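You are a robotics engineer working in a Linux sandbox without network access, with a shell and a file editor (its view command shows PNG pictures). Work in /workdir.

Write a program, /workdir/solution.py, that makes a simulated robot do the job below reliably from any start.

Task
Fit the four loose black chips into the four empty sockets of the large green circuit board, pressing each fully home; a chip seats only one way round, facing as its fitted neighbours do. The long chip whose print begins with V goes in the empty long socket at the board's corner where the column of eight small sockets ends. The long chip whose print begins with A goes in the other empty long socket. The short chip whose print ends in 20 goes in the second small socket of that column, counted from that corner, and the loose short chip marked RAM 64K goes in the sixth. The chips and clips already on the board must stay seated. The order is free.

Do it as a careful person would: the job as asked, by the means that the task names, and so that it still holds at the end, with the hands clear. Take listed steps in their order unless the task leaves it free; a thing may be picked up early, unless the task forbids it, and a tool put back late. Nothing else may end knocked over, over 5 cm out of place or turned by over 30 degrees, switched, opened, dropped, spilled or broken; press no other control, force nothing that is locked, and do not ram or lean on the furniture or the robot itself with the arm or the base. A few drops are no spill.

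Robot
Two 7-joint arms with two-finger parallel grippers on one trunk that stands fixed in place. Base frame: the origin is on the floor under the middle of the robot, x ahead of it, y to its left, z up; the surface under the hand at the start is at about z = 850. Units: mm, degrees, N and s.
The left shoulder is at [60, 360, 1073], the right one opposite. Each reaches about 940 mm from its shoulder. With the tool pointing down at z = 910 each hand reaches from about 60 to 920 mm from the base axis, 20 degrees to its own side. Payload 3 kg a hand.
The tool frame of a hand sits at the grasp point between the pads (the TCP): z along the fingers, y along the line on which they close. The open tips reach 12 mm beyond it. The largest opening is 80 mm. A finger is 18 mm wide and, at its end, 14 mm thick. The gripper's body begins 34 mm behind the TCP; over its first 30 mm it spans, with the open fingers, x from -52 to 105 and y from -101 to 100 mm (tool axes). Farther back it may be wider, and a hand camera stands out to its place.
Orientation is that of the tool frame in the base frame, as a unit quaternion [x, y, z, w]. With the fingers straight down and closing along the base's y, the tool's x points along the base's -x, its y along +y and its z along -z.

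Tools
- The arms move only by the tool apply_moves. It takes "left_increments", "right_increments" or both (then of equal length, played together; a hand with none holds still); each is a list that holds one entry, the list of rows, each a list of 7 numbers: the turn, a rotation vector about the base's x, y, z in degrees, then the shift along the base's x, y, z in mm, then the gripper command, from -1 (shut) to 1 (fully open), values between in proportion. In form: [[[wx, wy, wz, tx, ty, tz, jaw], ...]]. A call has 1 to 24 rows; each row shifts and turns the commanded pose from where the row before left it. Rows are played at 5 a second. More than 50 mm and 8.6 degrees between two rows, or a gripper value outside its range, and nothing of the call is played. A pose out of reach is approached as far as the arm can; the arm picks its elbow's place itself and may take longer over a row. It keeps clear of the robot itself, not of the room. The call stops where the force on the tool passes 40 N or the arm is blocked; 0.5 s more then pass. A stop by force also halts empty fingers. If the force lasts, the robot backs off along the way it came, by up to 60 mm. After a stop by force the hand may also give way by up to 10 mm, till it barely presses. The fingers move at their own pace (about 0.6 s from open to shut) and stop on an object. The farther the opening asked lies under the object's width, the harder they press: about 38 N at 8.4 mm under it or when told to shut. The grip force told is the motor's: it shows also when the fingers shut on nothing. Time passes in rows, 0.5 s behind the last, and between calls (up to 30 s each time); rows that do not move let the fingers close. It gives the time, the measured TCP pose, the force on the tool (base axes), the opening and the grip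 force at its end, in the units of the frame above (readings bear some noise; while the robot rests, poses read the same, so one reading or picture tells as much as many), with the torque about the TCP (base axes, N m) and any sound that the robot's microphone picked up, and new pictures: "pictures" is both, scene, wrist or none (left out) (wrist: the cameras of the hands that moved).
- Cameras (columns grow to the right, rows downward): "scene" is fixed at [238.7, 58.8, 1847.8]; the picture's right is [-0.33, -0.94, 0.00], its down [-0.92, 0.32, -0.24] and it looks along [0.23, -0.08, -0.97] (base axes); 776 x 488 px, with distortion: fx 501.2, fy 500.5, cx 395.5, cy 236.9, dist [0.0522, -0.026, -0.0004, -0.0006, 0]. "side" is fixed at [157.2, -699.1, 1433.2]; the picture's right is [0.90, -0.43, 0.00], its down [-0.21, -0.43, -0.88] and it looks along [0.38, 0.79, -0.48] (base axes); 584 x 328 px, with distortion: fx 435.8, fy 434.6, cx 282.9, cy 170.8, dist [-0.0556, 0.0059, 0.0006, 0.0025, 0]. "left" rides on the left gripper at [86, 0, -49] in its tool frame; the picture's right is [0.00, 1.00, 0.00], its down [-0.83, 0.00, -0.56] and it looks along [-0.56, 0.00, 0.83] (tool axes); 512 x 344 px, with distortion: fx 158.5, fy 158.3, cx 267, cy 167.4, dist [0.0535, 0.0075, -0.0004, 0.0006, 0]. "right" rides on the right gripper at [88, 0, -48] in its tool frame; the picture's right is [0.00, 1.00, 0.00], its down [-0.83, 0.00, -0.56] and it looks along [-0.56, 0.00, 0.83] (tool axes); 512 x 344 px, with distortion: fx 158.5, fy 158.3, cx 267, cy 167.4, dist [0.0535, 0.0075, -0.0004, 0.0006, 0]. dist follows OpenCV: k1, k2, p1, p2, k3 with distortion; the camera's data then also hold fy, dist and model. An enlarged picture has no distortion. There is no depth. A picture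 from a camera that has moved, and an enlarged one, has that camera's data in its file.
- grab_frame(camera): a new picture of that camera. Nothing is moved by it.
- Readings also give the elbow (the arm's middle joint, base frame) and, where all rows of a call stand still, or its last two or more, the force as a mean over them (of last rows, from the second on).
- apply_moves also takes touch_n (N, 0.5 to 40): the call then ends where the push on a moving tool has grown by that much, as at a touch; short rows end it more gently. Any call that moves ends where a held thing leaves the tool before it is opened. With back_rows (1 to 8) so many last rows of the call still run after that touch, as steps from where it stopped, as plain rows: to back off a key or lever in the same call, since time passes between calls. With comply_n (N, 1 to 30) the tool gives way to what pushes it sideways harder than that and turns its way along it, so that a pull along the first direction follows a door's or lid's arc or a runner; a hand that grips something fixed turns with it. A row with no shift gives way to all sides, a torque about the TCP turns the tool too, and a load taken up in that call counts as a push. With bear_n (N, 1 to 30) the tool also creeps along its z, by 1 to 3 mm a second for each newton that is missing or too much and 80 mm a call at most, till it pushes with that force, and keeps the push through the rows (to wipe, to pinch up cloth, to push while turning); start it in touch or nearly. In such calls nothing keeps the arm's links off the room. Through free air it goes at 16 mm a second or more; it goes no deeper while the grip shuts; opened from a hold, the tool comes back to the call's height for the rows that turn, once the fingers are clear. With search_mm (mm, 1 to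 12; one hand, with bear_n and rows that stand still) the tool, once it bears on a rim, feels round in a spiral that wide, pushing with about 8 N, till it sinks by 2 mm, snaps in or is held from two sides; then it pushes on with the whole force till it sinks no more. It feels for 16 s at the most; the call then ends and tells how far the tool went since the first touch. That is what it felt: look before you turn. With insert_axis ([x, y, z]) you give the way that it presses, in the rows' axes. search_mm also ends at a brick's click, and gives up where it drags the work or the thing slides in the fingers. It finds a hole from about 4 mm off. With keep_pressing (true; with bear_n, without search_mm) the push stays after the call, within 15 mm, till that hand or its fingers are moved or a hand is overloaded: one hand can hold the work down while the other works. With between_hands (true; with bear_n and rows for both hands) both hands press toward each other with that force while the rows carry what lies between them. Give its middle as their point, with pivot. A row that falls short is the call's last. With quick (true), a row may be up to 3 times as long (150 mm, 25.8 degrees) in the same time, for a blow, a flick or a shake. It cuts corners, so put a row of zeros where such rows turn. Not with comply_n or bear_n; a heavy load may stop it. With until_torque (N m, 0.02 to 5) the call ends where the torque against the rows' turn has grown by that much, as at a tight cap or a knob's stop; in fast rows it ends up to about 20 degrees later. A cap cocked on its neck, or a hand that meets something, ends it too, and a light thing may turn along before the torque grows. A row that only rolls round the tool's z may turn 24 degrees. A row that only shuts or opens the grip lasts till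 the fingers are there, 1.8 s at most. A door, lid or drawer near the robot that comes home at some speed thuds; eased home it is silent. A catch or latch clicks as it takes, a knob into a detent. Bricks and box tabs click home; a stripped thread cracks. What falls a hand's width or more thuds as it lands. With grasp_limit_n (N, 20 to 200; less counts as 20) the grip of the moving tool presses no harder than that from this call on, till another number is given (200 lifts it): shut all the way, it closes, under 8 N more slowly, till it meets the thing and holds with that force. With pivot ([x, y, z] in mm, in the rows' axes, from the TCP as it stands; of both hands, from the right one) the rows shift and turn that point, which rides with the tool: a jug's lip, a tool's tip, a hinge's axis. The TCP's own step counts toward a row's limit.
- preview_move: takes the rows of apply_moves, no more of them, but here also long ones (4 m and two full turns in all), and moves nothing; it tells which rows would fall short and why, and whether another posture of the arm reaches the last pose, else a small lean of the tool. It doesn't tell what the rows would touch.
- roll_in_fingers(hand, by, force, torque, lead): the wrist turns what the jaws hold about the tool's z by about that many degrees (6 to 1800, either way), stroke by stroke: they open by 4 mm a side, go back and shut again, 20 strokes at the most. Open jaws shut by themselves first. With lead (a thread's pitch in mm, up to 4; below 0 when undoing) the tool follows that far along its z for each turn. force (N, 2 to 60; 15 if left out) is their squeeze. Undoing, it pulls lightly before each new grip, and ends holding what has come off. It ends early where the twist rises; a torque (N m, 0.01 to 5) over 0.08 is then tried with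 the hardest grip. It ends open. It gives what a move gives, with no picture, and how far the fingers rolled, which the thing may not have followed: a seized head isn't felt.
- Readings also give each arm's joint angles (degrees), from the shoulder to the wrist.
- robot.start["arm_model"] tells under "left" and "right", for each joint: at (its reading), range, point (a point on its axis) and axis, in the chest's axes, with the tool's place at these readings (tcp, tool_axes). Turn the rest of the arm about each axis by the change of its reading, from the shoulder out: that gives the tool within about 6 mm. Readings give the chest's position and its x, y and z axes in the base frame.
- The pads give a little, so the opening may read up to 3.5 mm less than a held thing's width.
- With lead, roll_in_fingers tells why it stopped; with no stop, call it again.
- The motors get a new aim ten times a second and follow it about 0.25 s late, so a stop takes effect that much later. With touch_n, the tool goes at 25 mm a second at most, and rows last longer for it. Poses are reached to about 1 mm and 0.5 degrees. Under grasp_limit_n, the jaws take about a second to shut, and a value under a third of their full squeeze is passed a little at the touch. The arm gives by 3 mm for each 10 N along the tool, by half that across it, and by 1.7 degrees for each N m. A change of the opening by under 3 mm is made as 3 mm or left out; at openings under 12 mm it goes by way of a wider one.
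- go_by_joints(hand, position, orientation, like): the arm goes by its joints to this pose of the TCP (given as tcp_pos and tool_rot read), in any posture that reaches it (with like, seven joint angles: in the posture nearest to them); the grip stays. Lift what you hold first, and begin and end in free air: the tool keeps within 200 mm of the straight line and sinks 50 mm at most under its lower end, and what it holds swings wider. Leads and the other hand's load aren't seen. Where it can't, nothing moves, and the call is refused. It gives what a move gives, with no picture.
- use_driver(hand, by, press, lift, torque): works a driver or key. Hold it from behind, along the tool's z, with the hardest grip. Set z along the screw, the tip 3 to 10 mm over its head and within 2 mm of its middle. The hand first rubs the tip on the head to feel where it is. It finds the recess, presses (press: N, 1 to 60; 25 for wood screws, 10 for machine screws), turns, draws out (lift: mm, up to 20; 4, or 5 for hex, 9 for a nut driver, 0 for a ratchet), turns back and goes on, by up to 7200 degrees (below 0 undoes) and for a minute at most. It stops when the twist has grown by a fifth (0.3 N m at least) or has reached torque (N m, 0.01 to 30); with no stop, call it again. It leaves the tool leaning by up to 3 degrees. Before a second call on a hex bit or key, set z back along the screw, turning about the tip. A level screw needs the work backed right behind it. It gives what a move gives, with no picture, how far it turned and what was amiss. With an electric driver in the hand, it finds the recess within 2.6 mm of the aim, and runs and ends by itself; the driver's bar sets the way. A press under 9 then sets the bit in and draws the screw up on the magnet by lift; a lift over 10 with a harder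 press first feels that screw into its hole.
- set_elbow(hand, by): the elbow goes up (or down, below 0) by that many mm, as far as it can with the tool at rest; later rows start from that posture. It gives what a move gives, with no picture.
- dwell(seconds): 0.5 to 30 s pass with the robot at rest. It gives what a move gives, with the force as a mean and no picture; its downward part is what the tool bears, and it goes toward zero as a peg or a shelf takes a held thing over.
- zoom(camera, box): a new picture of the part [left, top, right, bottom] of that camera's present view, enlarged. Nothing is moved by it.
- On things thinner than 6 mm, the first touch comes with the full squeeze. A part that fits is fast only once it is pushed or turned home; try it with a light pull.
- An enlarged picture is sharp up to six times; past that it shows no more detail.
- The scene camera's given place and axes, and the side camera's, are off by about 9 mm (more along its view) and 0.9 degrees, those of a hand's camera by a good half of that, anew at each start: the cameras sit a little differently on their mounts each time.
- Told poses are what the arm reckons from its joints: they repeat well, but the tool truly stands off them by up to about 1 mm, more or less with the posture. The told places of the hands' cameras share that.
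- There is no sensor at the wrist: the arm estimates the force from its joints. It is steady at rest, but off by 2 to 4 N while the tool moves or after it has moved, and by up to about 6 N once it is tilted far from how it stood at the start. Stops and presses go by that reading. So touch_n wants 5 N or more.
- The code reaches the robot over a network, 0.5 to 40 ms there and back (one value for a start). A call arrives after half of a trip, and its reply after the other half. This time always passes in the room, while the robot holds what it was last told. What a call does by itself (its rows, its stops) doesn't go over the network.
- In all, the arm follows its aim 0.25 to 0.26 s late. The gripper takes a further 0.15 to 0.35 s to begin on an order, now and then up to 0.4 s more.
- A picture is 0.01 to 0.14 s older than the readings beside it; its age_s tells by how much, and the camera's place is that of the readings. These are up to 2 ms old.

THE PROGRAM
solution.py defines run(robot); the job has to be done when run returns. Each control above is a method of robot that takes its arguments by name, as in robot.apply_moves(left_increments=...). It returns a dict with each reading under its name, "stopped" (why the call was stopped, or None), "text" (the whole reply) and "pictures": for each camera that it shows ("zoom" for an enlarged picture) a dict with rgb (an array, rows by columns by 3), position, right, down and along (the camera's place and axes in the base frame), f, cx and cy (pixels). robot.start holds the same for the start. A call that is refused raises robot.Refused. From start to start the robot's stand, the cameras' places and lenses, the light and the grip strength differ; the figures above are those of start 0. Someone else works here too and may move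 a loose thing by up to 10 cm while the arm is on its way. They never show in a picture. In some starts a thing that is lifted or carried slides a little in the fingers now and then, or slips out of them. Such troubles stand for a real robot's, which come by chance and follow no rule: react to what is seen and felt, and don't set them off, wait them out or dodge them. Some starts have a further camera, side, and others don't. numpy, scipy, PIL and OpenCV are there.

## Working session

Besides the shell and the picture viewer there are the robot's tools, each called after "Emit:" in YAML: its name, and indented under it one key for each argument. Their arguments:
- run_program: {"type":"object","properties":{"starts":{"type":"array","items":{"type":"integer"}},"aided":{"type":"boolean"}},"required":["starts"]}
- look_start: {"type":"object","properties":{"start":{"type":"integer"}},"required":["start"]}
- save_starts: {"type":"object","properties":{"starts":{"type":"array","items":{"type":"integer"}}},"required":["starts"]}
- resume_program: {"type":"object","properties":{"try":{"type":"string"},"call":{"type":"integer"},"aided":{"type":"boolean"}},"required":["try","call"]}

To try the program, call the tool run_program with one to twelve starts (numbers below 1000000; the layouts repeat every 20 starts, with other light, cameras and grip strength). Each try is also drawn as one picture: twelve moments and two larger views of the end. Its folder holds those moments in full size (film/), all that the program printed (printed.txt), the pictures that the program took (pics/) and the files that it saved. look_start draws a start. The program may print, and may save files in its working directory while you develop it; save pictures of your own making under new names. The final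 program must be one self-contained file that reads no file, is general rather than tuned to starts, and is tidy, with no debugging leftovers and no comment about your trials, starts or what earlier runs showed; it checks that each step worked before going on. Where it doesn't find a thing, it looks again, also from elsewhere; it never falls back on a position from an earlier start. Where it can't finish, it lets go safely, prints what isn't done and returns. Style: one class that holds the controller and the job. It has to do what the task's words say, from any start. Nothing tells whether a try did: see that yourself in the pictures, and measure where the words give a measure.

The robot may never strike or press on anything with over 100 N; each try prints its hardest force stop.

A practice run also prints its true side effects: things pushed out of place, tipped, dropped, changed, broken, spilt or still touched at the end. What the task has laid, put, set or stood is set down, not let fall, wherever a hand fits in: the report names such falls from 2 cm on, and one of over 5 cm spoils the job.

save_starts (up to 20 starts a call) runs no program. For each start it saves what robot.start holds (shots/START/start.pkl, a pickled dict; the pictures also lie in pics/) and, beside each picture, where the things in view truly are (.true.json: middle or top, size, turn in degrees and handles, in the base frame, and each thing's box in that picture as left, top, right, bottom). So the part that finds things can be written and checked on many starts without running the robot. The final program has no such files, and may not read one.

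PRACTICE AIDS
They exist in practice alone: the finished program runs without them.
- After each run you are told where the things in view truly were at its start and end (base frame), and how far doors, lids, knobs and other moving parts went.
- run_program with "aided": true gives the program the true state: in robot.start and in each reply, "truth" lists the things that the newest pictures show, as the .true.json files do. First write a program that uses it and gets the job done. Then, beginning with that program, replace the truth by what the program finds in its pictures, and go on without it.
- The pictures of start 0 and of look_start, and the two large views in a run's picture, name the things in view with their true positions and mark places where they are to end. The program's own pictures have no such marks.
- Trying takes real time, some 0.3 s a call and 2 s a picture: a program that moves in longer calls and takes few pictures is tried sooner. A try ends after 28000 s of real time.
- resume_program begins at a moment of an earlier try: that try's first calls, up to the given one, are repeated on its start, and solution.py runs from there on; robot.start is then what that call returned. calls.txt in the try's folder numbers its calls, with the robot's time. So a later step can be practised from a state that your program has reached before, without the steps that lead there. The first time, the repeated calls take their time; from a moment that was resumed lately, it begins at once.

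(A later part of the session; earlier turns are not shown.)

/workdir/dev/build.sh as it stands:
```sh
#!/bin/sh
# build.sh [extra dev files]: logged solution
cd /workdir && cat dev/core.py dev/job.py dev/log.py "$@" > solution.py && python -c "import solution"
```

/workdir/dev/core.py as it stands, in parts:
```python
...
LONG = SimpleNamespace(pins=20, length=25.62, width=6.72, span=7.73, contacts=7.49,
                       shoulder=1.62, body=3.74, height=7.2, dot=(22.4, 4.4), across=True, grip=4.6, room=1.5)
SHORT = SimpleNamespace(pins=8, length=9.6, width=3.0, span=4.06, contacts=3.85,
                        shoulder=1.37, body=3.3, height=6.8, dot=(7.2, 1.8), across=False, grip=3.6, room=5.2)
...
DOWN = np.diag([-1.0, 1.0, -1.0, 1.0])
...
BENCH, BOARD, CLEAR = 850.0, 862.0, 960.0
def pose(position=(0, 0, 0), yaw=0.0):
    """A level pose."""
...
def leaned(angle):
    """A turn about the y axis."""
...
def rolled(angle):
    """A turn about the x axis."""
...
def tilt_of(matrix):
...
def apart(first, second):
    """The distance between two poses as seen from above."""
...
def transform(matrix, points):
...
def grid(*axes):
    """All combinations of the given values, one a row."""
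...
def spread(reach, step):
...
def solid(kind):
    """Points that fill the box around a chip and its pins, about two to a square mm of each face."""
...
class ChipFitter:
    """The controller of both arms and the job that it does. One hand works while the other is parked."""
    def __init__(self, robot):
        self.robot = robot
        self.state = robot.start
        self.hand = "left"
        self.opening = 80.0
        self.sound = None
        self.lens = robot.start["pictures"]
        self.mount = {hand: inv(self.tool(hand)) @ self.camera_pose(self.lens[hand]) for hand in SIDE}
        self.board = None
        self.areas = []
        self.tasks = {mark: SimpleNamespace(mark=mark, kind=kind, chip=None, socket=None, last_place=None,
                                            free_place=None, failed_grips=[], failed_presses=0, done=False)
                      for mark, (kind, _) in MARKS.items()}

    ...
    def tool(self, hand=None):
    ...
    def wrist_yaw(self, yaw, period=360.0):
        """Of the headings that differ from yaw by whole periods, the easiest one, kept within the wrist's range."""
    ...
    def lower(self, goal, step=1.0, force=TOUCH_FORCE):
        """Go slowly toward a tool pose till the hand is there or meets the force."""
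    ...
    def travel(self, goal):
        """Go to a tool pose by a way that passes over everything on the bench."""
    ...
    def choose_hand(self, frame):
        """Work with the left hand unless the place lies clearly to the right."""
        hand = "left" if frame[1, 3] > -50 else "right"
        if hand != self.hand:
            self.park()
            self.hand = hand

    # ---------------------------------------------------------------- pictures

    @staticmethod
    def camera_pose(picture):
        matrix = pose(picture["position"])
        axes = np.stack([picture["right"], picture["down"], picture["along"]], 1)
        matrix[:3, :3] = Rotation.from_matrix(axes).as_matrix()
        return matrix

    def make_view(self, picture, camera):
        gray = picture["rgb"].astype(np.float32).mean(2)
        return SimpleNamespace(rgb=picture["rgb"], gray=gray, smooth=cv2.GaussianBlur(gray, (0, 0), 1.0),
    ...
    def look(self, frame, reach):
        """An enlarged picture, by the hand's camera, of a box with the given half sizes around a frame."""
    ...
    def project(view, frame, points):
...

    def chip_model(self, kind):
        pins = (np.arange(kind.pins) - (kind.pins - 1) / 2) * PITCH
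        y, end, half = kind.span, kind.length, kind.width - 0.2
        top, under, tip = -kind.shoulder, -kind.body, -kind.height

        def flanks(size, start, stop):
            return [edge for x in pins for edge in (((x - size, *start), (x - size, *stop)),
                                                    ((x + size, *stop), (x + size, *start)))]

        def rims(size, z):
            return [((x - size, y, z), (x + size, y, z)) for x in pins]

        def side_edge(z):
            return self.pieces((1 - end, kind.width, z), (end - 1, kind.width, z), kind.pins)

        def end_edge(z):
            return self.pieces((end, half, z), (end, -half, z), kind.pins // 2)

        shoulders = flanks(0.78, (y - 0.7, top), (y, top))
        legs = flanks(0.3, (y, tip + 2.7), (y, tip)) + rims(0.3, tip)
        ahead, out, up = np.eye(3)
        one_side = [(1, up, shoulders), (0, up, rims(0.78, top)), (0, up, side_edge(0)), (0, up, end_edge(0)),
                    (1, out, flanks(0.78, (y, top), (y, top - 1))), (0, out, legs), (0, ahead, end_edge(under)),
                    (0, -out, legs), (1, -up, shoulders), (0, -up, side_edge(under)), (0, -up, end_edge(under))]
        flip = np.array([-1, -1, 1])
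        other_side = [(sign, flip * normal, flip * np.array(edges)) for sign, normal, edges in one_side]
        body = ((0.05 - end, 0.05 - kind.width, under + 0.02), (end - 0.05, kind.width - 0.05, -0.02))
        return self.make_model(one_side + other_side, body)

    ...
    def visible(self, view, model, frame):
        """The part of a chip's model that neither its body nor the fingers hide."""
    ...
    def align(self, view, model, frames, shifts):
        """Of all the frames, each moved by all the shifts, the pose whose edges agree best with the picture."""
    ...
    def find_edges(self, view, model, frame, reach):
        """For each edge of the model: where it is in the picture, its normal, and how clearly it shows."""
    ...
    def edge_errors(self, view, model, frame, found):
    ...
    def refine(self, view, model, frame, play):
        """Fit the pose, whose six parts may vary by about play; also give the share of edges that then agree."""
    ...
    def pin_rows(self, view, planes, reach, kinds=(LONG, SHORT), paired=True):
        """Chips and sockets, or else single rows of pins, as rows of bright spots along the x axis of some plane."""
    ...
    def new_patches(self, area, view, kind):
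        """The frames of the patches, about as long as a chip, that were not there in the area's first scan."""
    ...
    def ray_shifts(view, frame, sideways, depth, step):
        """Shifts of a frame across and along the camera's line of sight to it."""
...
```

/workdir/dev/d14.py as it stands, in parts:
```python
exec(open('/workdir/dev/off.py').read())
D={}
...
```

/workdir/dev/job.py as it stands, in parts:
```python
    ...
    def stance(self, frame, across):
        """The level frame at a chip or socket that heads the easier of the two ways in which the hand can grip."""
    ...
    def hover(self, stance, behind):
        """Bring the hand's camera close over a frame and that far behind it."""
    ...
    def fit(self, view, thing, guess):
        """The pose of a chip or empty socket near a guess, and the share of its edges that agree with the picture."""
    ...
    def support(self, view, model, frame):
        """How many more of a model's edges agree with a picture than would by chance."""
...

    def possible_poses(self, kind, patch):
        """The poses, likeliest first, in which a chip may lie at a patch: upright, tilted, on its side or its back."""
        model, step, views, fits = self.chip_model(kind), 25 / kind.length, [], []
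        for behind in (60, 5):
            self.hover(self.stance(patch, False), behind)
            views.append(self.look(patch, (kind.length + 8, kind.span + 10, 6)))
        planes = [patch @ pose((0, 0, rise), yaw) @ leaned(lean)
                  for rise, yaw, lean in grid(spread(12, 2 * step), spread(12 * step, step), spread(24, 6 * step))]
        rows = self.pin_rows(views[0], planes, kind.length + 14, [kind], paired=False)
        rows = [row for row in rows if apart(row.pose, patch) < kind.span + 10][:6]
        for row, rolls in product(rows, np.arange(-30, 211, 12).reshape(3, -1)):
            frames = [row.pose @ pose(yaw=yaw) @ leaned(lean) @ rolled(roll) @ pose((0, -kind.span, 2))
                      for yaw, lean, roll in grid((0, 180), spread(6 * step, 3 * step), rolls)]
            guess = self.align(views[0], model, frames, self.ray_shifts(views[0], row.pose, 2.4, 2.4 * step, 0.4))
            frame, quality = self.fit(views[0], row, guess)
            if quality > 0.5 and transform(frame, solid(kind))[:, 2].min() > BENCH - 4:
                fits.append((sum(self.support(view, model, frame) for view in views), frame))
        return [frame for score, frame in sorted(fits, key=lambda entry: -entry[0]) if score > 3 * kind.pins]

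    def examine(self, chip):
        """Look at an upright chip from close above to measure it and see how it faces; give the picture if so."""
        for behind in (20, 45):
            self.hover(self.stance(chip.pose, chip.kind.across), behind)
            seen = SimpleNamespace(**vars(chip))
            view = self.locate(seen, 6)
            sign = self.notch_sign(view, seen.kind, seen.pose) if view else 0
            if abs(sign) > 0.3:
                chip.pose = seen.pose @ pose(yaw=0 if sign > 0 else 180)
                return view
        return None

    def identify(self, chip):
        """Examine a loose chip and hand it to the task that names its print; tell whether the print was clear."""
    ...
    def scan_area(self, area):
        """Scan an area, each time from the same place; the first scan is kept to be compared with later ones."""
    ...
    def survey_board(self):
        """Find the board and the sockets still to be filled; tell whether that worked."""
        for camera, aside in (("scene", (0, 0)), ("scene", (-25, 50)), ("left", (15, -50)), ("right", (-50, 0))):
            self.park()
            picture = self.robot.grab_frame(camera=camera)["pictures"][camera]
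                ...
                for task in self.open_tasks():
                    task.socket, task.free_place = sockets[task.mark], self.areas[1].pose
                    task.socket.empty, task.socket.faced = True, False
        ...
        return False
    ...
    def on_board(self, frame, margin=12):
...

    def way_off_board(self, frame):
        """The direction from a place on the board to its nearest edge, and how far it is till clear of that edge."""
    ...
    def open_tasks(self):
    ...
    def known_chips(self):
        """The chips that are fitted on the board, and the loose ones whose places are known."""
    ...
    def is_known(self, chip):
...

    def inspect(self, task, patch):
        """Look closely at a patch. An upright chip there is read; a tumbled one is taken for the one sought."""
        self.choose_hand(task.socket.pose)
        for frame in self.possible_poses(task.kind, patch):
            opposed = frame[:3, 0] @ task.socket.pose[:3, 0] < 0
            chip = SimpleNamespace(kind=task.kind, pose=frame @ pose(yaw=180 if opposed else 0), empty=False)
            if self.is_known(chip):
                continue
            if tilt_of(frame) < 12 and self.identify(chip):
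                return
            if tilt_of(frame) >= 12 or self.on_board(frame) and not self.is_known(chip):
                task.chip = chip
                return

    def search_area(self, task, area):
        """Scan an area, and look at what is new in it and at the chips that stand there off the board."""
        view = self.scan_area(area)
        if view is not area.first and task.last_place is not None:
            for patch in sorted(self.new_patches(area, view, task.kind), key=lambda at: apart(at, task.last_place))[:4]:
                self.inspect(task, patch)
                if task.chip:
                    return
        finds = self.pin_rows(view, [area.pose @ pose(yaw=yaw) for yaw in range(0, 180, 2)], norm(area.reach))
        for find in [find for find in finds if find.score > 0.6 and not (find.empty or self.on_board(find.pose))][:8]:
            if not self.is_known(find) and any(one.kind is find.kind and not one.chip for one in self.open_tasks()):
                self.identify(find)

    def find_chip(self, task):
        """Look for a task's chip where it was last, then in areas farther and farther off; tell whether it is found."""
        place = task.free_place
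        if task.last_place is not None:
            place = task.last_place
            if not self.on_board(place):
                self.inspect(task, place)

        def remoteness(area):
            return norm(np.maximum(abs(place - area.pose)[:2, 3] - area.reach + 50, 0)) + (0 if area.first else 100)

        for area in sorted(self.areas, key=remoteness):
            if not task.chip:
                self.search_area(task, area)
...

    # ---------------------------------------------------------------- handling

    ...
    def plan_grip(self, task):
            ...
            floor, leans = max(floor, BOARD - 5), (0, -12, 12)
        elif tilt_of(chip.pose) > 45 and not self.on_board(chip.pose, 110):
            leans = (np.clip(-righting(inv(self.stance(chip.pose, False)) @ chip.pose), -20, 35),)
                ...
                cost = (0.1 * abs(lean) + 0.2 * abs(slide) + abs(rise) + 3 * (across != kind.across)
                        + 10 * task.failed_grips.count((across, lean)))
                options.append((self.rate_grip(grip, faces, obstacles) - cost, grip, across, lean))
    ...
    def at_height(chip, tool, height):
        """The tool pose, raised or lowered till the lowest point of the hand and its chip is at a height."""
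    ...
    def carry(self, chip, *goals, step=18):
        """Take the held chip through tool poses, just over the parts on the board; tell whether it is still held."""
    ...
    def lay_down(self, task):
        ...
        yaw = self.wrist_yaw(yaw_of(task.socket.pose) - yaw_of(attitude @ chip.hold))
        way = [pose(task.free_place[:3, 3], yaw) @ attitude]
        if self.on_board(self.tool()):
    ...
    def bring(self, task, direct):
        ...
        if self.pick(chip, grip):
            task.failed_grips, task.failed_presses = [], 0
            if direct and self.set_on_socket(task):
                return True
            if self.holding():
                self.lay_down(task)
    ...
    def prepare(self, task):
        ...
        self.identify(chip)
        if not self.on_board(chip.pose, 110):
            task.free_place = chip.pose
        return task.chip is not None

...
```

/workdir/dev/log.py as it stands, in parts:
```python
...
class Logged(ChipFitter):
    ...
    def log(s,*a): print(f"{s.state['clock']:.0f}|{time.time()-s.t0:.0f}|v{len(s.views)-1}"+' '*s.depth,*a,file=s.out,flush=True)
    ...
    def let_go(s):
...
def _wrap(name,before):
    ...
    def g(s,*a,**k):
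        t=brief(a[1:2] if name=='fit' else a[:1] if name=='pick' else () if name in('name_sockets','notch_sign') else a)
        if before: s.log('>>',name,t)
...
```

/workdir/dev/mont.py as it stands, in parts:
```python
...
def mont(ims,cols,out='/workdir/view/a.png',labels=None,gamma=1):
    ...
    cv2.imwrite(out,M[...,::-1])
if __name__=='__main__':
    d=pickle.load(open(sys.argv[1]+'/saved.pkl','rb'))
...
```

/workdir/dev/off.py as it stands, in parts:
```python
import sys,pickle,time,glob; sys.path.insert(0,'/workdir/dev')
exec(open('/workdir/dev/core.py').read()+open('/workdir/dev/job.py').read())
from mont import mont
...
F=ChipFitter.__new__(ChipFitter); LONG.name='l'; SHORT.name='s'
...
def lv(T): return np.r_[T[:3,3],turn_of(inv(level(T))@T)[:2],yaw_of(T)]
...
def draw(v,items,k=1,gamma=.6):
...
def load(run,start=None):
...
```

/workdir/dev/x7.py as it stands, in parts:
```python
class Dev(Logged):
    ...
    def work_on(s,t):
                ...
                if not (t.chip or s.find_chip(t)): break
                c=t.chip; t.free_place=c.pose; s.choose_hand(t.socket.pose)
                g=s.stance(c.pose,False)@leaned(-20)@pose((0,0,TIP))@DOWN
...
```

View /workdir/view/a.png

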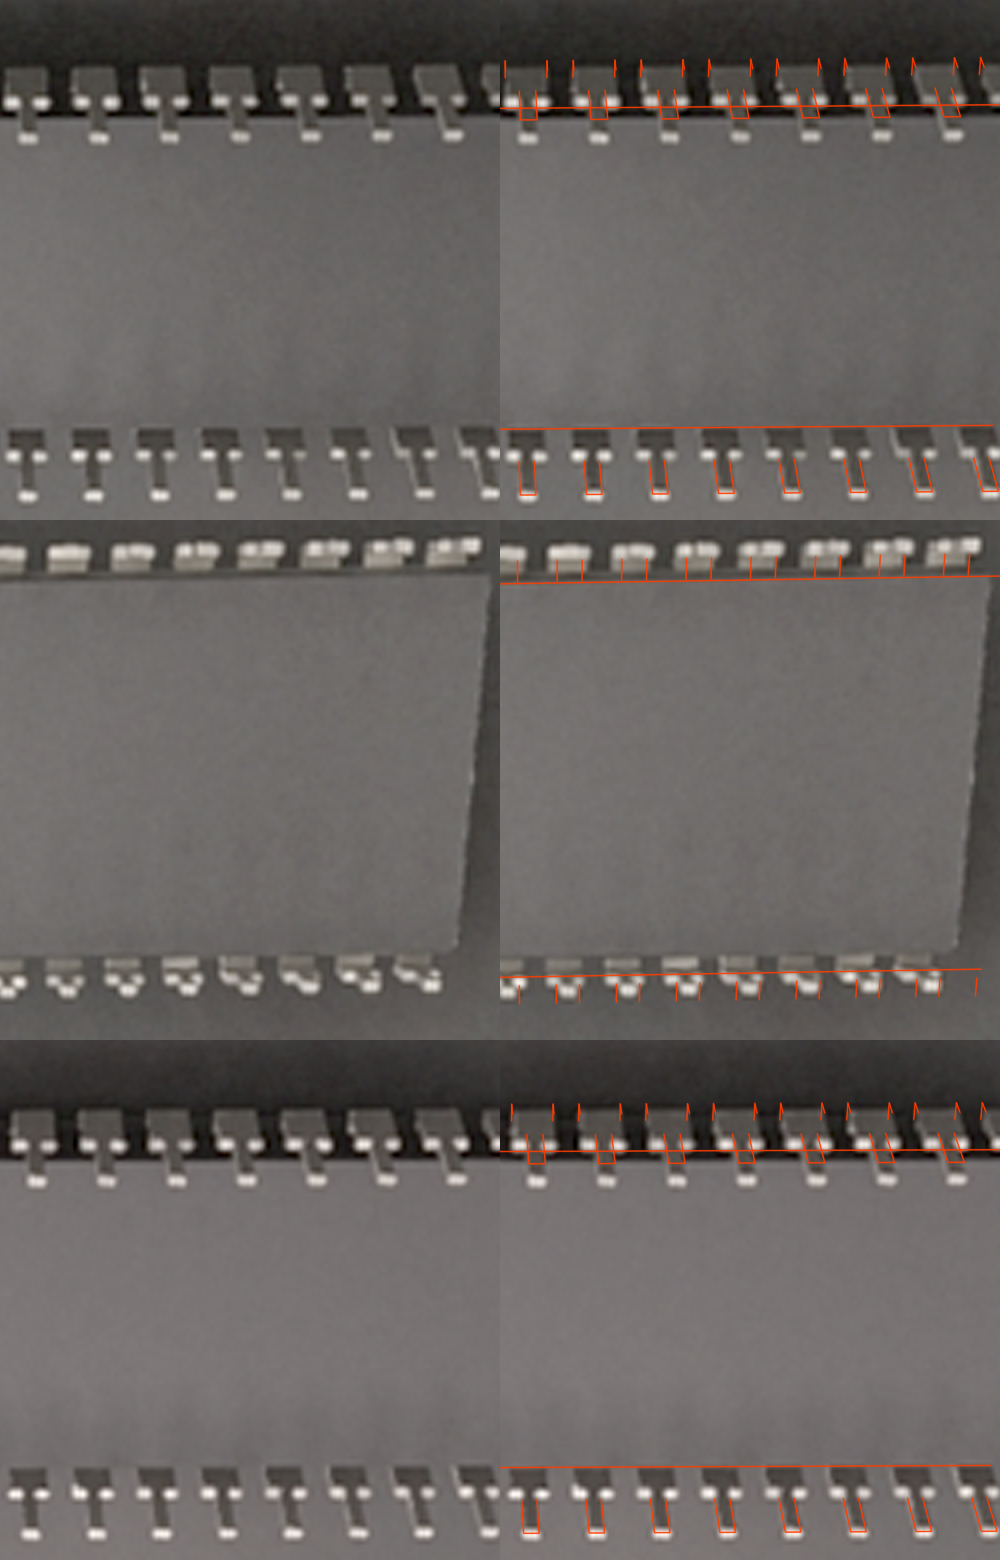

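```bash
cd /workdir; python - <<'E'
def rep(a,b):
    global s
    assert s.count(a)==1,(a,s.count(a)); s=s.replace(a,b)
p='dev/core.py'; s=open(p).read()
rep('''        ahead, out, up = np.eye(3)
''','''        steps = flanks(0.35, (y - 0.3, tip), (y, tip)) + flanks(0.82, (y - 0.3, tip + 2.9), (y, tip + 2.9))
        ahead, out, up = np.eye(3)
''')
rep("(1, -up, shoulders)","(-1, -up, steps)")
open(p,'w').write(s)
p='dev/job.py'; s=open(p).read()
rep('''< kind.span + 10][:6]
        for row, rolls in product(rows, np.arange(-30, 211, 12).reshape(3, -1)):''','''< kind.span + 10][:6]
        for row, rolls in product(rows, np.array_split(np.arange(-30, 211, 3 if kind is LONG else 6), 3)):''')
rep("spread(6 * step, 3 * step), rolls)]","spread(3 * step, 3 * step), rolls)]")
open(p,'w').write(s)
E
cat > dev/pp.py <<'E'
exec(open('/workdir/dev/off.py').read())
import re
def replay(vs,i,kind,patch):
    it=iter(vs[i-1:i+1]); F.hover=lambda *a:None; F.look=lambda *a:next(it); F.hand='left'; sc=[]
    def sup(v,m,f):
        r=ChipFitter.support(F,v,m,f); sc.append((r,f)); return r
    F.support=sup; t=time.time(); F.possible_poses(kind,patch)
    out=sorted([(a[0]+b[0],a[0],b[0],a[1]) for a,b in zip(sc[::2],sc[1::2])],key=lambda e:-e[0]); keep=[]
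    for e in out:
        if not any(norm((e[3]-k[3])[:3,3])<1 and abs(tilt_of(e[3])-tilt_of(k[3]))<3 for k in keep): keep.append(e)
    return keep,time.time()-t
if __name__=='__main__':
  run=int(sys.argv[1])
  for st in map(int,sys.argv[2:]):
    vs=load(run,st); n=0
    for l in open(f'/workdir/runs/{run:03d}_start{st}/log.txt'):
        if ' possible_poses ' in l:
            a=np.array(re.findall(r'\[([^\]]*)\]',l)[0].split(),float); i=int(l.split()[0].split('v')[1]); kind=LONG if 'poses L' in l else SHORT
            if st==2 and run==17 and (75<i<108 or i>130): continue
            keep,t=replay(vs,i,kind,pose(a[:3],a[5]))
            print(st,i,kind.name,a[:2].round(),f'{t:.0f}s',' | '.join(f'{e[1]:.0f}+{e[2]:.0f} ({e[3][0,3]:.0f} {e[3][1,3]:.0f} {e[3][2,3]:.1f}) t{tilt_of(e[3]):.0f}' for e in keep[:3]),flush=True)
E
export OMP_NUM_THREADS=1 OPENBLAS_NUM_THREADS=1; (python dev/pp.py 17 4 > /tmp/o1 &  python dev/pp.py 17 6 2 >/tmp/o2; wait); cat /tmp/o1 /tmp/o2
```

```text
4 13 l [384.  -1.] 10s 159+25 (393 -15 850.6) t179 | 73+44 (393 -14 854.3) t7
4 17 l [385.   2.] 8s 109+86 (401 2 857.2) t0
4 30 s [406. 110.] 0s 
4 33 s [338. 101.] 7s 61+35 (339 103 856.6) t0 | 24+8 (337 103 859.4) t13
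4 42 s [380. 102.] 0s 
4 45 s [347. 101.] 8s 63+39 (348 103 858.2) t10 | 63+39 (349 103 856.7) t0
4 56 s [354.  70.] 8s 58+21 (352 72 854.2) t89
4 58 s [362.  61.] 7s 50+33 (357 60 857.5) t10 | 50+33 (358 60 856.4) t1 | 13+-5 (351 59 853.6) t91
4 71 l [ 401. -100.] 3s 
4 74 l [ 370. -127.] 17s 158+20 (374 -130 849.6) t177
4 80 l [572.   3.] 10s 37+99 (573 1 865.3) t7 | 28+-8 (563 1 855.3) t85
4 99 l [ 401. -100.] 3s 
4 102 l [ 370. -127.] 16s 164+95 (374 -130 849.6) t178
4 106 l [ 383. -101.] 7s 111+17 (402 -101 856.9) t0
6 13 l [457.  46.] 10s 153+45 (462 34 850.1) t180 | 83+68 (462 34 854.8) t7
6 17 l [435.  50.] 8s 91+78 (438 49 857.8) t90 | 35+0 (448 49 868.1) t5
6 19 l [437.  50.] 7s 97+97 (444 50 857.4) t0
6 32 s [469. 162.] 5s 30+3 (477 146 854.4) t13 | 25+-13 (477 146 850.5) t168 | 13+-9 (478 145 852.0) t155
6 35 s [477. 143.] 8s 38+26 (477 145 854.8) t1 | 23+21 (476 147 849.7) t164 | 29+-3 (476 147 856.0) t14
6 39 s [455. 150.] 0s 
6 42 s [487. 151.] 7s 39+34 (489 153 857.0) t0 | 39+34 (489 153 856.0) t1 | 27+35 (488 152 858.4) t11
6 55 s [384. 106.] 8s 50+24 (381 105 854.1) t92 | 30+20 (381 105 854.3) t89 | 25+19 (383 105 858.6) t45
6 57 s [405. 110.] 8s 53+28 (407 110 854.4) t89 | 15+-2 (406 110 854.5) t6
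6 59 s [412. 111.] 8s 57+33 (409 110 856.5) t0 | 18+29 (407 110 859.7) t9 | 19+-1 (408 110 851.9) t175
6 72 l [439. -60.] 3s 
6 75 l [401. -77.] 15s 133+99 (403 -78 849.9) t179 | 88+107 (403 -78 850.6) t175 | 60+85 (403 -78 853.7) t2
6 85 l [625.  53.] 10s 78+103 (623 51 864.9) t2 | 31+17 (625 53 857.5) t56 | 24+-10 (613 51 855.5) t85
6 103 l [439. -60.] 3s 
6 106 l [401. -78.] 16s 164+83 (403 -78 849.9) t178 | 61+96 (403 -78 854.8) t3 | 72+67 (403 -78 853.7) t2
6 110 l [434. -50.] 7s 101+24 (453 -50 857.5) t0
2 13 l [434.  14.] 3s 
2 38 s [457.  95.] 8s 49+29 (451 95 854.6) t89 | 38+21 (451 92 854.6) t89
2 40 s [481. 101.] 7s 50+32 (478 100 856.5) t1 | 26+29 (477 100 858.3) t9
2 53 s [398.  59.] 8s 47+35 (399 66 857.0) t0 | 21+35 (398 66 860.0) t9 | 18+8 (400 58 856.1) t0
2 57 s [400.  66.] 8s 46+34 (399 66 856.9) t1 | 29+36 (398 66 859.3) t9
2 61 s [399.  65.] 8s 48+34 (399 66 857.1) t0 | 29+36 (398 66 859.5) t10 | 17+-17 (402 66 853.0) t111
2 69 s [400.  66.] 8s 46+36 (399 66 858.0) t13 | 47+34 (399 66 857.0) t0 | 31+37 (399 66 857.6) t8
2 71 s [400.  67.] 8s 47+30 (400 69 857.0) t0 | 19+33 (399 68 858.7) t9 | 18+32 (398 68 859.9) t10
2 111 l [454. -92.] 11s 155+72 (452 -91 858.3) t89
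2 114 l [449. -96.] 11s 161+78 (453 -91 858.4) t90 | 35+-1 (456 -89 867.2) t5
2 116 l [ 460. -100.] 14s 119+107 (457 -101 857.6) t1
2 128 l [434.  14.] 3s 
```

```bash
cd /workdir; cat > /tmp/a.py <<'E'
exec(open('/workdir/dev/off.py').read())
u=load(17,6); M=F.chip_model(SHORT); ims=[]
for v in (u[34],u[35]):
    g=pose((476.5,146,850),19)@rolled(180)
    T,q=F.fit(v,SimpleNamespace(kind=SHORT,empty=False),g); print(lv(T),q)
    m=F.visible(v,M,T); found=F.find_edges(v,m,T,2.5); e=F.edge_errors(v,m,T,found); ok=(found[2]>.2)&(abs(e)<.9)
    print({int(g):f'{ok[m.group==g].sum()}/{(m.group==g).sum()}' for g in np.unique(m.group)})
    c=F.project(v,T,np.array([[2,0,-3.]]))[0].astype(int)*3
    for it in ([],[(M,T)]): ims.append(draw(v,it,3)[max(c[1]-150,0):c[1]+150,c[0]-230:c[0]+230])
mont(ims,2)
kind=SHORT; step=25/kind.length; patch=pose((477,143,856),19)
planes = [patch @ pose((0, 0, rise), yaw) @ leaned(lean) for rise, yaw, lean in grid(spread(12, 2 * step), spread(12 * step, step), spread(24, 6 * step))]
for r in F.pin_rows(u[34], planes, kind.length + 14, [kind], paired=False): print(lv(r.pose),r.score)
E
python /tmp/a.py
```

```text
[477.19 145.06 850.92 176.08  -0.06  19.82] 0.5657894736842105
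{7: '16/24', 8: '0/32', 9: '8/8', 10: '0/4', 15: '15/16', 16: '24/24', 19: '14/32', 20: '6/8', 21: '3/4'}
[477.37 146.   850.96 179.78  -0.    19.06] 0.7386363636363636
{8: '25/32', 9: '8/8', 10: '4/4', 19: '17/32', 20: '8/8', 21: '3/4'}
[475.38 149.58 856.34   0.   -15.63  24.21] 0.99842215
[472.2  154.73 868.06   0.   -31.25  34.62] 0.99604905
[478.32 141.11 856.     0.     0.    19.  ] 0.9955875
[475.72 146.31 866.59   0.    15.63  11.19] 0.99464333
[477.68 154.54 864.17  -0.   -31.25  21.6 ] 0.74346906
[481.16 138.72 845.58   0.     0.    19.  ] 0.7208
[480.84 148.28 849.77   0.    15.62  -1.83] 0.7040444
[467.05 155.88 872.35   0.    31.25   0.77] 0.6383462
[467.35 149.57 858.81   0.   -15.62   8.58] 0.56844276
[480.29 145.27 844.56   0.    15.63  11.19] 0.51192844
[484.81 152.01 857.71   0.   -31.25  32.02] 0.48508218
[490.1  145.68 842.16  -0.    15.63 -12.25] 0.4714561
[471.22 133.42 847.88   0.   -15.63  37.23] 0.46556434
[468.74 138.71 858.64   0.   -15.63  37.23] 0.46104267
[485.24 136.95 840.31  -0.    31.25  -4.44] 0.45782095
```

View /workdir/view/a.png

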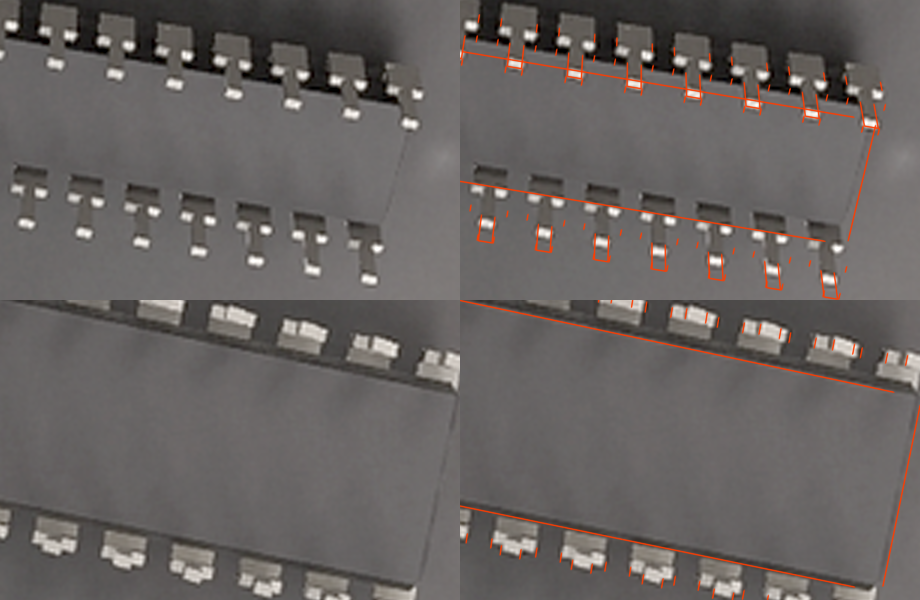

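```bash
cd /workdir; cat > /tmp/a.py <<'E'
src=open('/workdir/dev/off.py').read()
exec(src)
import inspect,textwrap
core=open('/workdir/dev/core.py').read(); a=core.index('    def chip_model'); b=core.index('    @staticmethod\n    def hidden')
u=load(17,6); w=load(17,4)
cases={'s':[(u[i],pose((477.2,145.8,850.5),19.3)@rolled(180)) for i in (31,34,32,35)],'l':[(w[i],pose((373.9,-129.8,849.8),139)@rolled(180)) for i in (73,74)]+[(u[i],pose((402.9,-78.2,849.9),117.8)@rolled(180)) for i in (74,75)]}
for kind in (SHORT,LONG):
  for dy in (0,.15,.3):
    for st in (2.9,3.3,3.6):
        code=textwrap.dedent(core[a:b]).replace('tip + 2.9',f'tip + {st}').replace('    legs =',f'    y-={dy}\n    legs =').replace('    ahead, out',f'    y+={dy}\n    ahead, out')
        exec(code); M=chip_model(F,kind); s=''
        for v,g in cases[kind.name]:
            T=F.align(v,M,[g@pose(yaw=y) for y in (-.5,0,.5)],F.ray_shifts(v,g,1.25,1.5,.25))
            T,q=F.refine(v,M,T,(2,)*6); s+=f' z{T[2,3]:.1f} t{tilt_of(T):.0f} q{q:.2f} |'
        print(kind.name,dy,st,s)
E
python /tmp/a.py
```

```text
s 0 2.9  z849.6 t179 q0.91 | z849.4 t178 q0.69 | z849.9 t180 q0.47 | z851.0 t179 q0.74 |
s 0 3.3  z849.6 t179 q0.89 | z850.0 t177 q0.93 | z850.1 t180 q0.47 | z851.0 t179 q0.70 |
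s 0 3.6  z849.6 t179 q0.80 | z850.0 t177 q0.86 | z850.3 t180 q0.47 | z851.1 t180 q0.69 |
s 0.15 2.9  z850.0 t179 q0.90 | z850.7 t175 q0.64 | z849.7 t180 q0.47 | z851.0 t179 q0.70 |
s 0.15 3.3  z850.1 t179 q0.81 | z850.7 t175 q0.64 | z850.0 t180 q0.47 | z851.1 t179 q0.70 |
s 0.15 3.6  z850.2 t177 q0.70 | z850.7 t175 q0.78 | z850.2 t180 q0.47 | z851.2 t179 q0.70 |
s 0.3 2.9  z849.8 t178 q0.93 | z849.7 t179 q0.95 | z849.5 t180 q0.35 | z849.7 t176 q0.64 |
s 0.3 3.3  z849.8 t178 q0.84 | z850.3 t173 q0.68 | z849.8 t180 q0.40 | z849.7 t176 q0.68 |
s 0.3 3.6  z850.4 t170 q0.88 | z850.3 t173 q0.72 | z850.0 t180 q0.45 | z851.3 t179 q0.55 |
l 0 2.9  z849.5 t178 q0.74 | z850.0 t179 q0.84 | z849.9 t179 q0.83 | z850.0 t179 q0.84 |
l 0 3.3  z850.2 t178 q0.62 | z850.1 t179 q0.84 | z850.0 t179 q0.82 | z850.1 t179 q0.84 |
l 0 3.6  z850.3 t179 q0.71 | z850.0 t179 q0.47 | z850.0 t179 q0.75 | z850.1 t179 q0.84 |
l 0.15 2.9  z849.8 t178 q0.86 | z849.9 t179 q0.54 | z850.0 t179 q0.88 | z850.0 t179 q0.75 |
l 0.15 3.3  z849.8 t178 q0.76 | z849.9 t179 q0.57 | z850.4 t177 q0.83 | z850.1 t179 q0.78 |
l 0.15 3.6  z850.1 t177 q0.81 | z849.9 t179 q0.60 | z850.4 t177 q0.82 | z850.1 t179 q0.80 |
l 0.3 2.9  z849.7 t178 q0.92 | z849.9 t180 q0.60 | z850.0 t179 q0.87 | z849.3 t174 q0.77 |
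l 0.3 3.3  z849.7 t178 q0.83 | z849.9 t179 q0.60 | z850.3 t177 q0.82 | z849.5 t176 q0.75 |
l 0.3 3.6  z850.1 t177 q0.80 | z849.9 t179 q0.60 | z850.4 t177 q0.81 | z849.6 t177 q0.75 |
```

```bash
cd /workdir; python - <<'E'
def rep(a,b):
    global s
    assert s.count(a)==1,(a,s.count(a)); s=s.replace(a,b)
p='dev/core.py'; s=open(p).read()
s=s.replace("tip + 2.9","tip + 3")
open(p,'w').write(s)
p='dev/job.py'; s=open(p).read()
a=s.index('    def possible_poses'); b=s.index('    def examine')
s=s[:a]+'''    def single_rows(self, view, kind, patch):
        """The clearest single rows of pins at a patch, level or sloping."""
        step, rows = 25 / kind.length, []
        for slope in spread(28, 4):
            planes = [patch @ pose((0, 0, rise), yaw) @ leaned(slope)
                      for rise, yaw in grid(spread(12, 2), spread(12 * step, step))]
            rows += [row for row in self.pin_rows(view, planes, kind.length + 14, [kind], paired=False)
                     if apart(row.pose, patch) < kind.span + 10]
        return sorted(rows, key=lambda row: tilt_of(row.pose) / 1000 - row.score)[:6 if kind is LONG else 16]

    def possible_poses(self, kind, patch):
        """The poses, likeliest first, in which a chip may lie at a patch: upright, tilted, on its side or its back."""
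        model, views, fits = self.chip_model(kind), [], []
        for behind in (60, 5):
            self.hover(self.stance(patch, False), behind)
            views.append(self.look(patch, (kind.length + 8, kind.span + 10, 6)))
        attitudes = np.array_split(np.arange(-30, 211, 3 if kind is LONG else 5), 3)
        for row, rolls in product(self.single_rows(views[0], kind, patch), attitudes):
            frames = [row.pose @ pose(yaw=yaw) @ leaned(slope) @ rolled(roll) @ pose((0, -kind.span, 2))
                      for yaw, slope, roll in grid((0, 180), spread(2, 2), rolls)]
            guess = self.align(views[0], model, frames, self.ray_shifts(views[0], row.pose, 2.4, 4.8, 0.4))
            frame, quality = self.fit(views[0], row, guess)
            if quality > 0.5 and transform(frame, solid(kind))[:, 2].min() > BENCH - 4:
                support = [self.support(view, model, frame) / kind.pins for view in views]
                if min(support) > 0.3 and sum(support) > 3.5:
                    fits.append((sum(support), frame))
        poses = []
        for _, frame in sorted(fits, key=lambda entry: -entry[0]):
            if all(apart(frame, other) > 3 or abs(tilt_of(frame) - tilt_of(other)) > 30 for other in poses):
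                poses.append(frame)
        return poses

'''+s[b:]
open(p,'w').write(s)
E
export OMP_NUM_THREADS=1 OPENBLAS_NUM_THREADS=1; (timeout 570 python dev/pp.py 17 4 > /tmp/o1 &  timeout 570 python dev/pp.py 17 6 >/tmp/o2; wait); cat /tmp/o1 /tmp/o2
```

```text
4 13 l [384.  -1.] 28s 157+25 (393 -15 850.6) t179 | 102+22 (393 -15 849.9) t172 | 73+44 (393 -14 854.3) t7
4 17 l [385.   2.] 29s 109+86 (401 2 857.2) t0 | 95+47 (400 -0 857.4) t6
4 30 s [406. 110.] 2s 
4 33 s [338. 101.] 24s 61+35 (339 103 856.6) t0 | 23+33 (338 103 858.1) t10 | 23+0 (334 105 852.4) t78
4 42 s [380. 102.] 2s 
4 45 s [347. 101.] 22s 63+39 (349 103 856.7) t0 | 63+34 (348 103 858.3) t10 | 21+2 (344 106 852.7) t93
4 56 s [354.  70.] 23s 71+21 (352 72 854.2) t89 | 69+18 (352 72 853.7) t98 | 19+9 (350 77 856.1) t49
4 58 s [362.  61.] 23s 50+33 (358 60 856.4) t1 | 50+33 (357 60 857.5) t10 | 11+-1 (352 61 853.1) t91
4 71 l [ 401. -100.] 5s 
4 74 l [ 370. -127.] 28s 130+87 (374 -129 850.2) t176 | 38+56 (374 -130 854.9) t2
4 80 l [572.   3.] 28s 81+99 (573 1 864.4) t1 | 37+99 (573 1 865.3) t7 | 31+-7 (563 1 855.3) t85
4 99 l [ 401. -100.] 5s 
4 102 l [ 370. -127.] 29s 105+96 (374 -130 850.2) t178 | 88+87 (374 -130 849.5) t174 | 63+79 (374 -130 854.8) t3
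4 106 l [ 383. -101.] 29s 111+17 (402 -101 856.9) t0 | 47+16 (402 -101 858.3) t11
6 13 l [457.  46.] 28s 155+52 (462 34 850.0) t177 | 83+68 (462 34 854.8) t7 | 71+31 (461 36 849.3) t168
6 17 l [435.  50.] 31s 91+78 (438 49 857.8) t90 | 59+51 (437 49 859.7) t68 | 35+0 (448 49 868.1) t5
6 19 l [437.  50.] 30s 97+97 (444 50 857.4) t0
6 32 s [469. 162.] 23s 34+4 (476 146 856.8) t6 | 30+3 (477 146 854.4) t13 | 27+3 (477 145 854.5) t5
6 35 s [477. 143.] 24s 82+22 (477 146 849.6) t171 | 81+22 (477 146 849.9) t177 | 41+31 (477 145 850.9) t176
6 39 s [455. 150.] 2s 
6 42 s [487. 151.] 23s 46+34 (489 153 856.6) t0 | 28+38 (488 152 858.6) t10 | 16+-1 (484 151 851.0) t94
6 55 s [384. 106.] 21s 38+24 (381 105 854.1) t92 | 42+19 (381 105 853.5) t99 | 38+20 (381 105 854.3) t89
6 57 s [405. 110.] 21s 70+28 (407 110 854.4) t89 | 58+21 (408 110 854.0) t96 | 25+22 (409 110 859.0) t43
6 59 s [412. 111.] 23s 57+33 (409 110 856.5) t0 | 34+28 (408 110 857.6) t11 | 18+-0 (408 110 852.0) t175
6 72 l [439. -60.] 4s 
6 75 l [401. -77.] 30s 134+110 (403 -78 849.8) t173 | 132+99 (403 -78 850.0) t179 | 60+85 (403 -78 853.7) t2
6 85 l [625.  53.] 29s 82+102 (623 51 864.3) t2 | 25+-12 (613 51 855.5) t84
6 103 l [439. -60.] 4s 
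6 106 l [401. -78.] 30s 163+84 (403 -78 849.9) t178 | 133+107 (403 -78 849.8) t173 | 61+96 (403 -78 854.8) t3
6 110 l [434. -50.] 27s 101+24 (453 -50 857.5) t0 | 74+15 (452 -50 858.8) t11
```

```bash
cd /workdir; python - <<'E'
def rep(a,b):
    global s
    assert s.count(a)==1,(a,s.count(a)); s=s.replace(a,b)
p='dev/core.py'; s=open(p).read()
rep('''        self.areas = []
''','''        self.areas = []
        self.free_place = None
''')
rep("free_place=None, failed_grips","failed_grips")
open(p,'w').write(s)
p='dev/job.py'; s=open(p).read()
a=s.index('    def inspect'); b=s.index('    # ---------------------------------------------------------------- handling')
s=s[:a]+'''    def inspect(self, task, patch):
        """Look closely at a patch. An upright chip there is read; a tumbled one is taken for the one that was lost."""
        self.choose_hand(task.socket.pose)
        for frame in self.possible_poses(task.kind, patch):
            opposed = frame[:3, 0] @ task.socket.pose[:3, 0] < 0
            chip = SimpleNamespace(kind=task.kind, pose=frame @ pose(yaw=180 if opposed else 0), empty=False)
            if self.is_known(chip):
                continue
            if tilt_of(frame) < 20 and self.identify(chip):
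                return
            if (tilt_of(frame) >= 20 or self.on_board(frame)) and not self.is_known(chip):
                task.chip = chip
                return

    def search_area(self, task, area, inspected):
        """Read the chips that stand in an area, off the board. For a lost chip, also inspect where it may have fallen."""
        view = self.scan_area(area)
        finds = self.pin_rows(view, [area.pose @ pose(yaw=yaw) for yaw in range(0, 180, 2)], norm(area.reach))
        finds = [find for find in finds if find.score > 0.6 and not (find.empty or self.on_board(find.pose))][:8]
        for find in finds:
            if not self.is_known(find) and any(one.kind is find.kind and not one.chip for one in self.open_tasks()):
                self.identify(find)
        if task.chip or task.last_place is None:
            return
        patches = sorted(self.new_patches(area, view, task.kind), key=lambda patch: apart(patch, task.last_place))
        patches += [find.pose for find in finds if find.kind is task.kind and not self.is_known(find)]
        for patch in patches + [task.last_place]:
            if not task.chip and apart(patch, task.last_place) < 150 and all(apart(patch, at) > 3 for at in inspected):
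                inspected.append(patch)
                self.inspect(task, patch)

    def find_chip(self, task):
        """Look for a task's chip where it was last, then in areas farther and farther off; tell whether it is found."""
        place, inspected = self.areas[1].pose if task.last_place is None else task.last_place, []

        def remoteness(area):
            return norm(np.maximum(abs(place - area.pose)[:2, 3] - area.reach + 50, 0)) + (0 if area.first else 100)

        for area in sorted(self.areas, key=remoteness):
            if not task.chip:
                self.search_area(task, area, inspected)
        return task.chip is not None

'''+s[b:]
rep("task.socket, task.free_place = sockets[task.mark], self.areas[1].pose","task.socket = sockets[task.mark]")
rep("pose(task.free_place[:3, 3], yaw)","pose(self.free_place[:3, 3], yaw)")
rep('''        if not self.on_board(chip.pose, 110):
            task.free_place = chip.pose
''','')
rep('''            task.failed_grips, task.failed_presses = [], 0
''','''            task.failed_grips, task.failed_presses = [], 0
            if self.free_place is None or direct and grip.across == task.kind.across and self.in_the_open(chip.pose):
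                self.free_place = chip.pose
''')
rep("> 45 and not self.on_board(chip.pose, 110)","> 45 and self.in_the_open(chip.pose)")
rep('''    def way_off_board''','''    def in_the_open(self, frame):
        """Whether a place is so far from the board that the hand can lean there as it likes."""
        return not self.on_board(frame, 110)

    def way_off_board''')
open(p,'w').write(s)
p='dev/log.py'; s=open(p).read()
rep("a[:1] if name=='pick'","a[:1] if name=='pick' else a[:2] if name=='search_area'")
open(p,'w').write(s)
E
sed -i 's/t.free_place=c.pose/s.free_place=c.pose/' dev/x7.py
cat > dev/x8.py <<'E'
class Dev(Logged):
    "play the other worker: shift and turn each chip behind the program's back, right before the pick"
    def pick(s,c,grip):
        t=s.cur
        if not hasattr(s,'rng'): s.rng=np.random.default_rng(int(abs(s.lens['scene']['position'][0])*1000)); s.dropped=set()
        if t.mark not in s.dropped:
            s.dropped.add(t.mark); rng=s.rng; back=s.tool()
            while True:
                a=rng.uniform(0,6.3); to=pose(rng.uniform(10,100)*np.array([np.cos(a),np.sin(a),0]))@c.pose
                if all(apart(to,o.pose)>o.kind.length+c.kind.length+18 for o in s.known_chips() if o is not c) and not s.on_board(to,45) and to[1,3]<s.board.pose[1,3]+250 and to[0,3]>s.board.pose[0,3]-350: break
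            if super().pick(c,grip):
                yaw=s.wrist_yaw(rng.uniform(-180,180)); at=pose(to[:3,3],yaw)@DOWN
                if s.carry(c,at): s.lower(s.at_height(c,at,BENCH-3),step=1.5); s.log('>> DROP',t.mark,lv(s.tool()@c.hold)); s.let_go()
            s.travel(back)
        return super().pick(c,grip)
E
sh dev/build.sh dev/x8.py; cat > /tmp/a.py <<'E'
exec(open('/workdir/dev/off.py').read())
vs=load(17,2); ims=[cv2.resize(v.rgb,None,fx=.3,fy=.3,interpolation=cv2.INTER_AREA) for v in vs[:36] if v.rgb.shape[1]==900]
print(len(ims)); mont(ims[1:13],4)
E
python /tmp/a.py; grep -E "search_area" runs/017_start2/log.txt | head -14 | cut -c1-70
```

```text
16
34|78|v10  search_area V,[429.4 0.0 856.0 0.0 0.0 0.0] = None
71|138|v16  search_area V,[429.4 0.0 856.0 0.0 0.0 0.0] = None
76|151|v17  search_area V,[529.4 165.0 856.0 0.0 0.0 0.0] = None
91|176|v20  search_area V,[329.4 165.0 856.0 0.0 0.0 0.0] = None
100|206|v21  search_area V,[683.6 -122.8 862.0 0.0 0.0 0.0] = None
107|224|v22  search_area V,[529.4 -165.0 856.0 0.0 0.0 0.0] = None
121|249|v25  search_area V,[329.4 -165.0 856.0 0.0 0.0 0.0] = None
129|269|v26  search_area V,[629.4 0.0 856.0 0.0 0.0 0.0] = None
136|285|v27  search_area V,[229.4 0.0 856.0 0.0 0.0 0.0] = None
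142|299|v28  search_area V,[429.4 330.0 856.0 0.0 0.0 0.0] = None
149|316|v29  search_area V,[429.4 -330.0 856.0 0.0 0.0 0.0] = None
157|335|v30  search_area V,[629.4 330.0 856.0 0.0 0.0 0.0] = None
163|352|v31  search_area V,[229.4 330.0 856.0 0.0 0.0 0.0] = None
171|370|v32  search_area V,[729.4 165.0 856.0 0.0 0.0 0.0] = None
```

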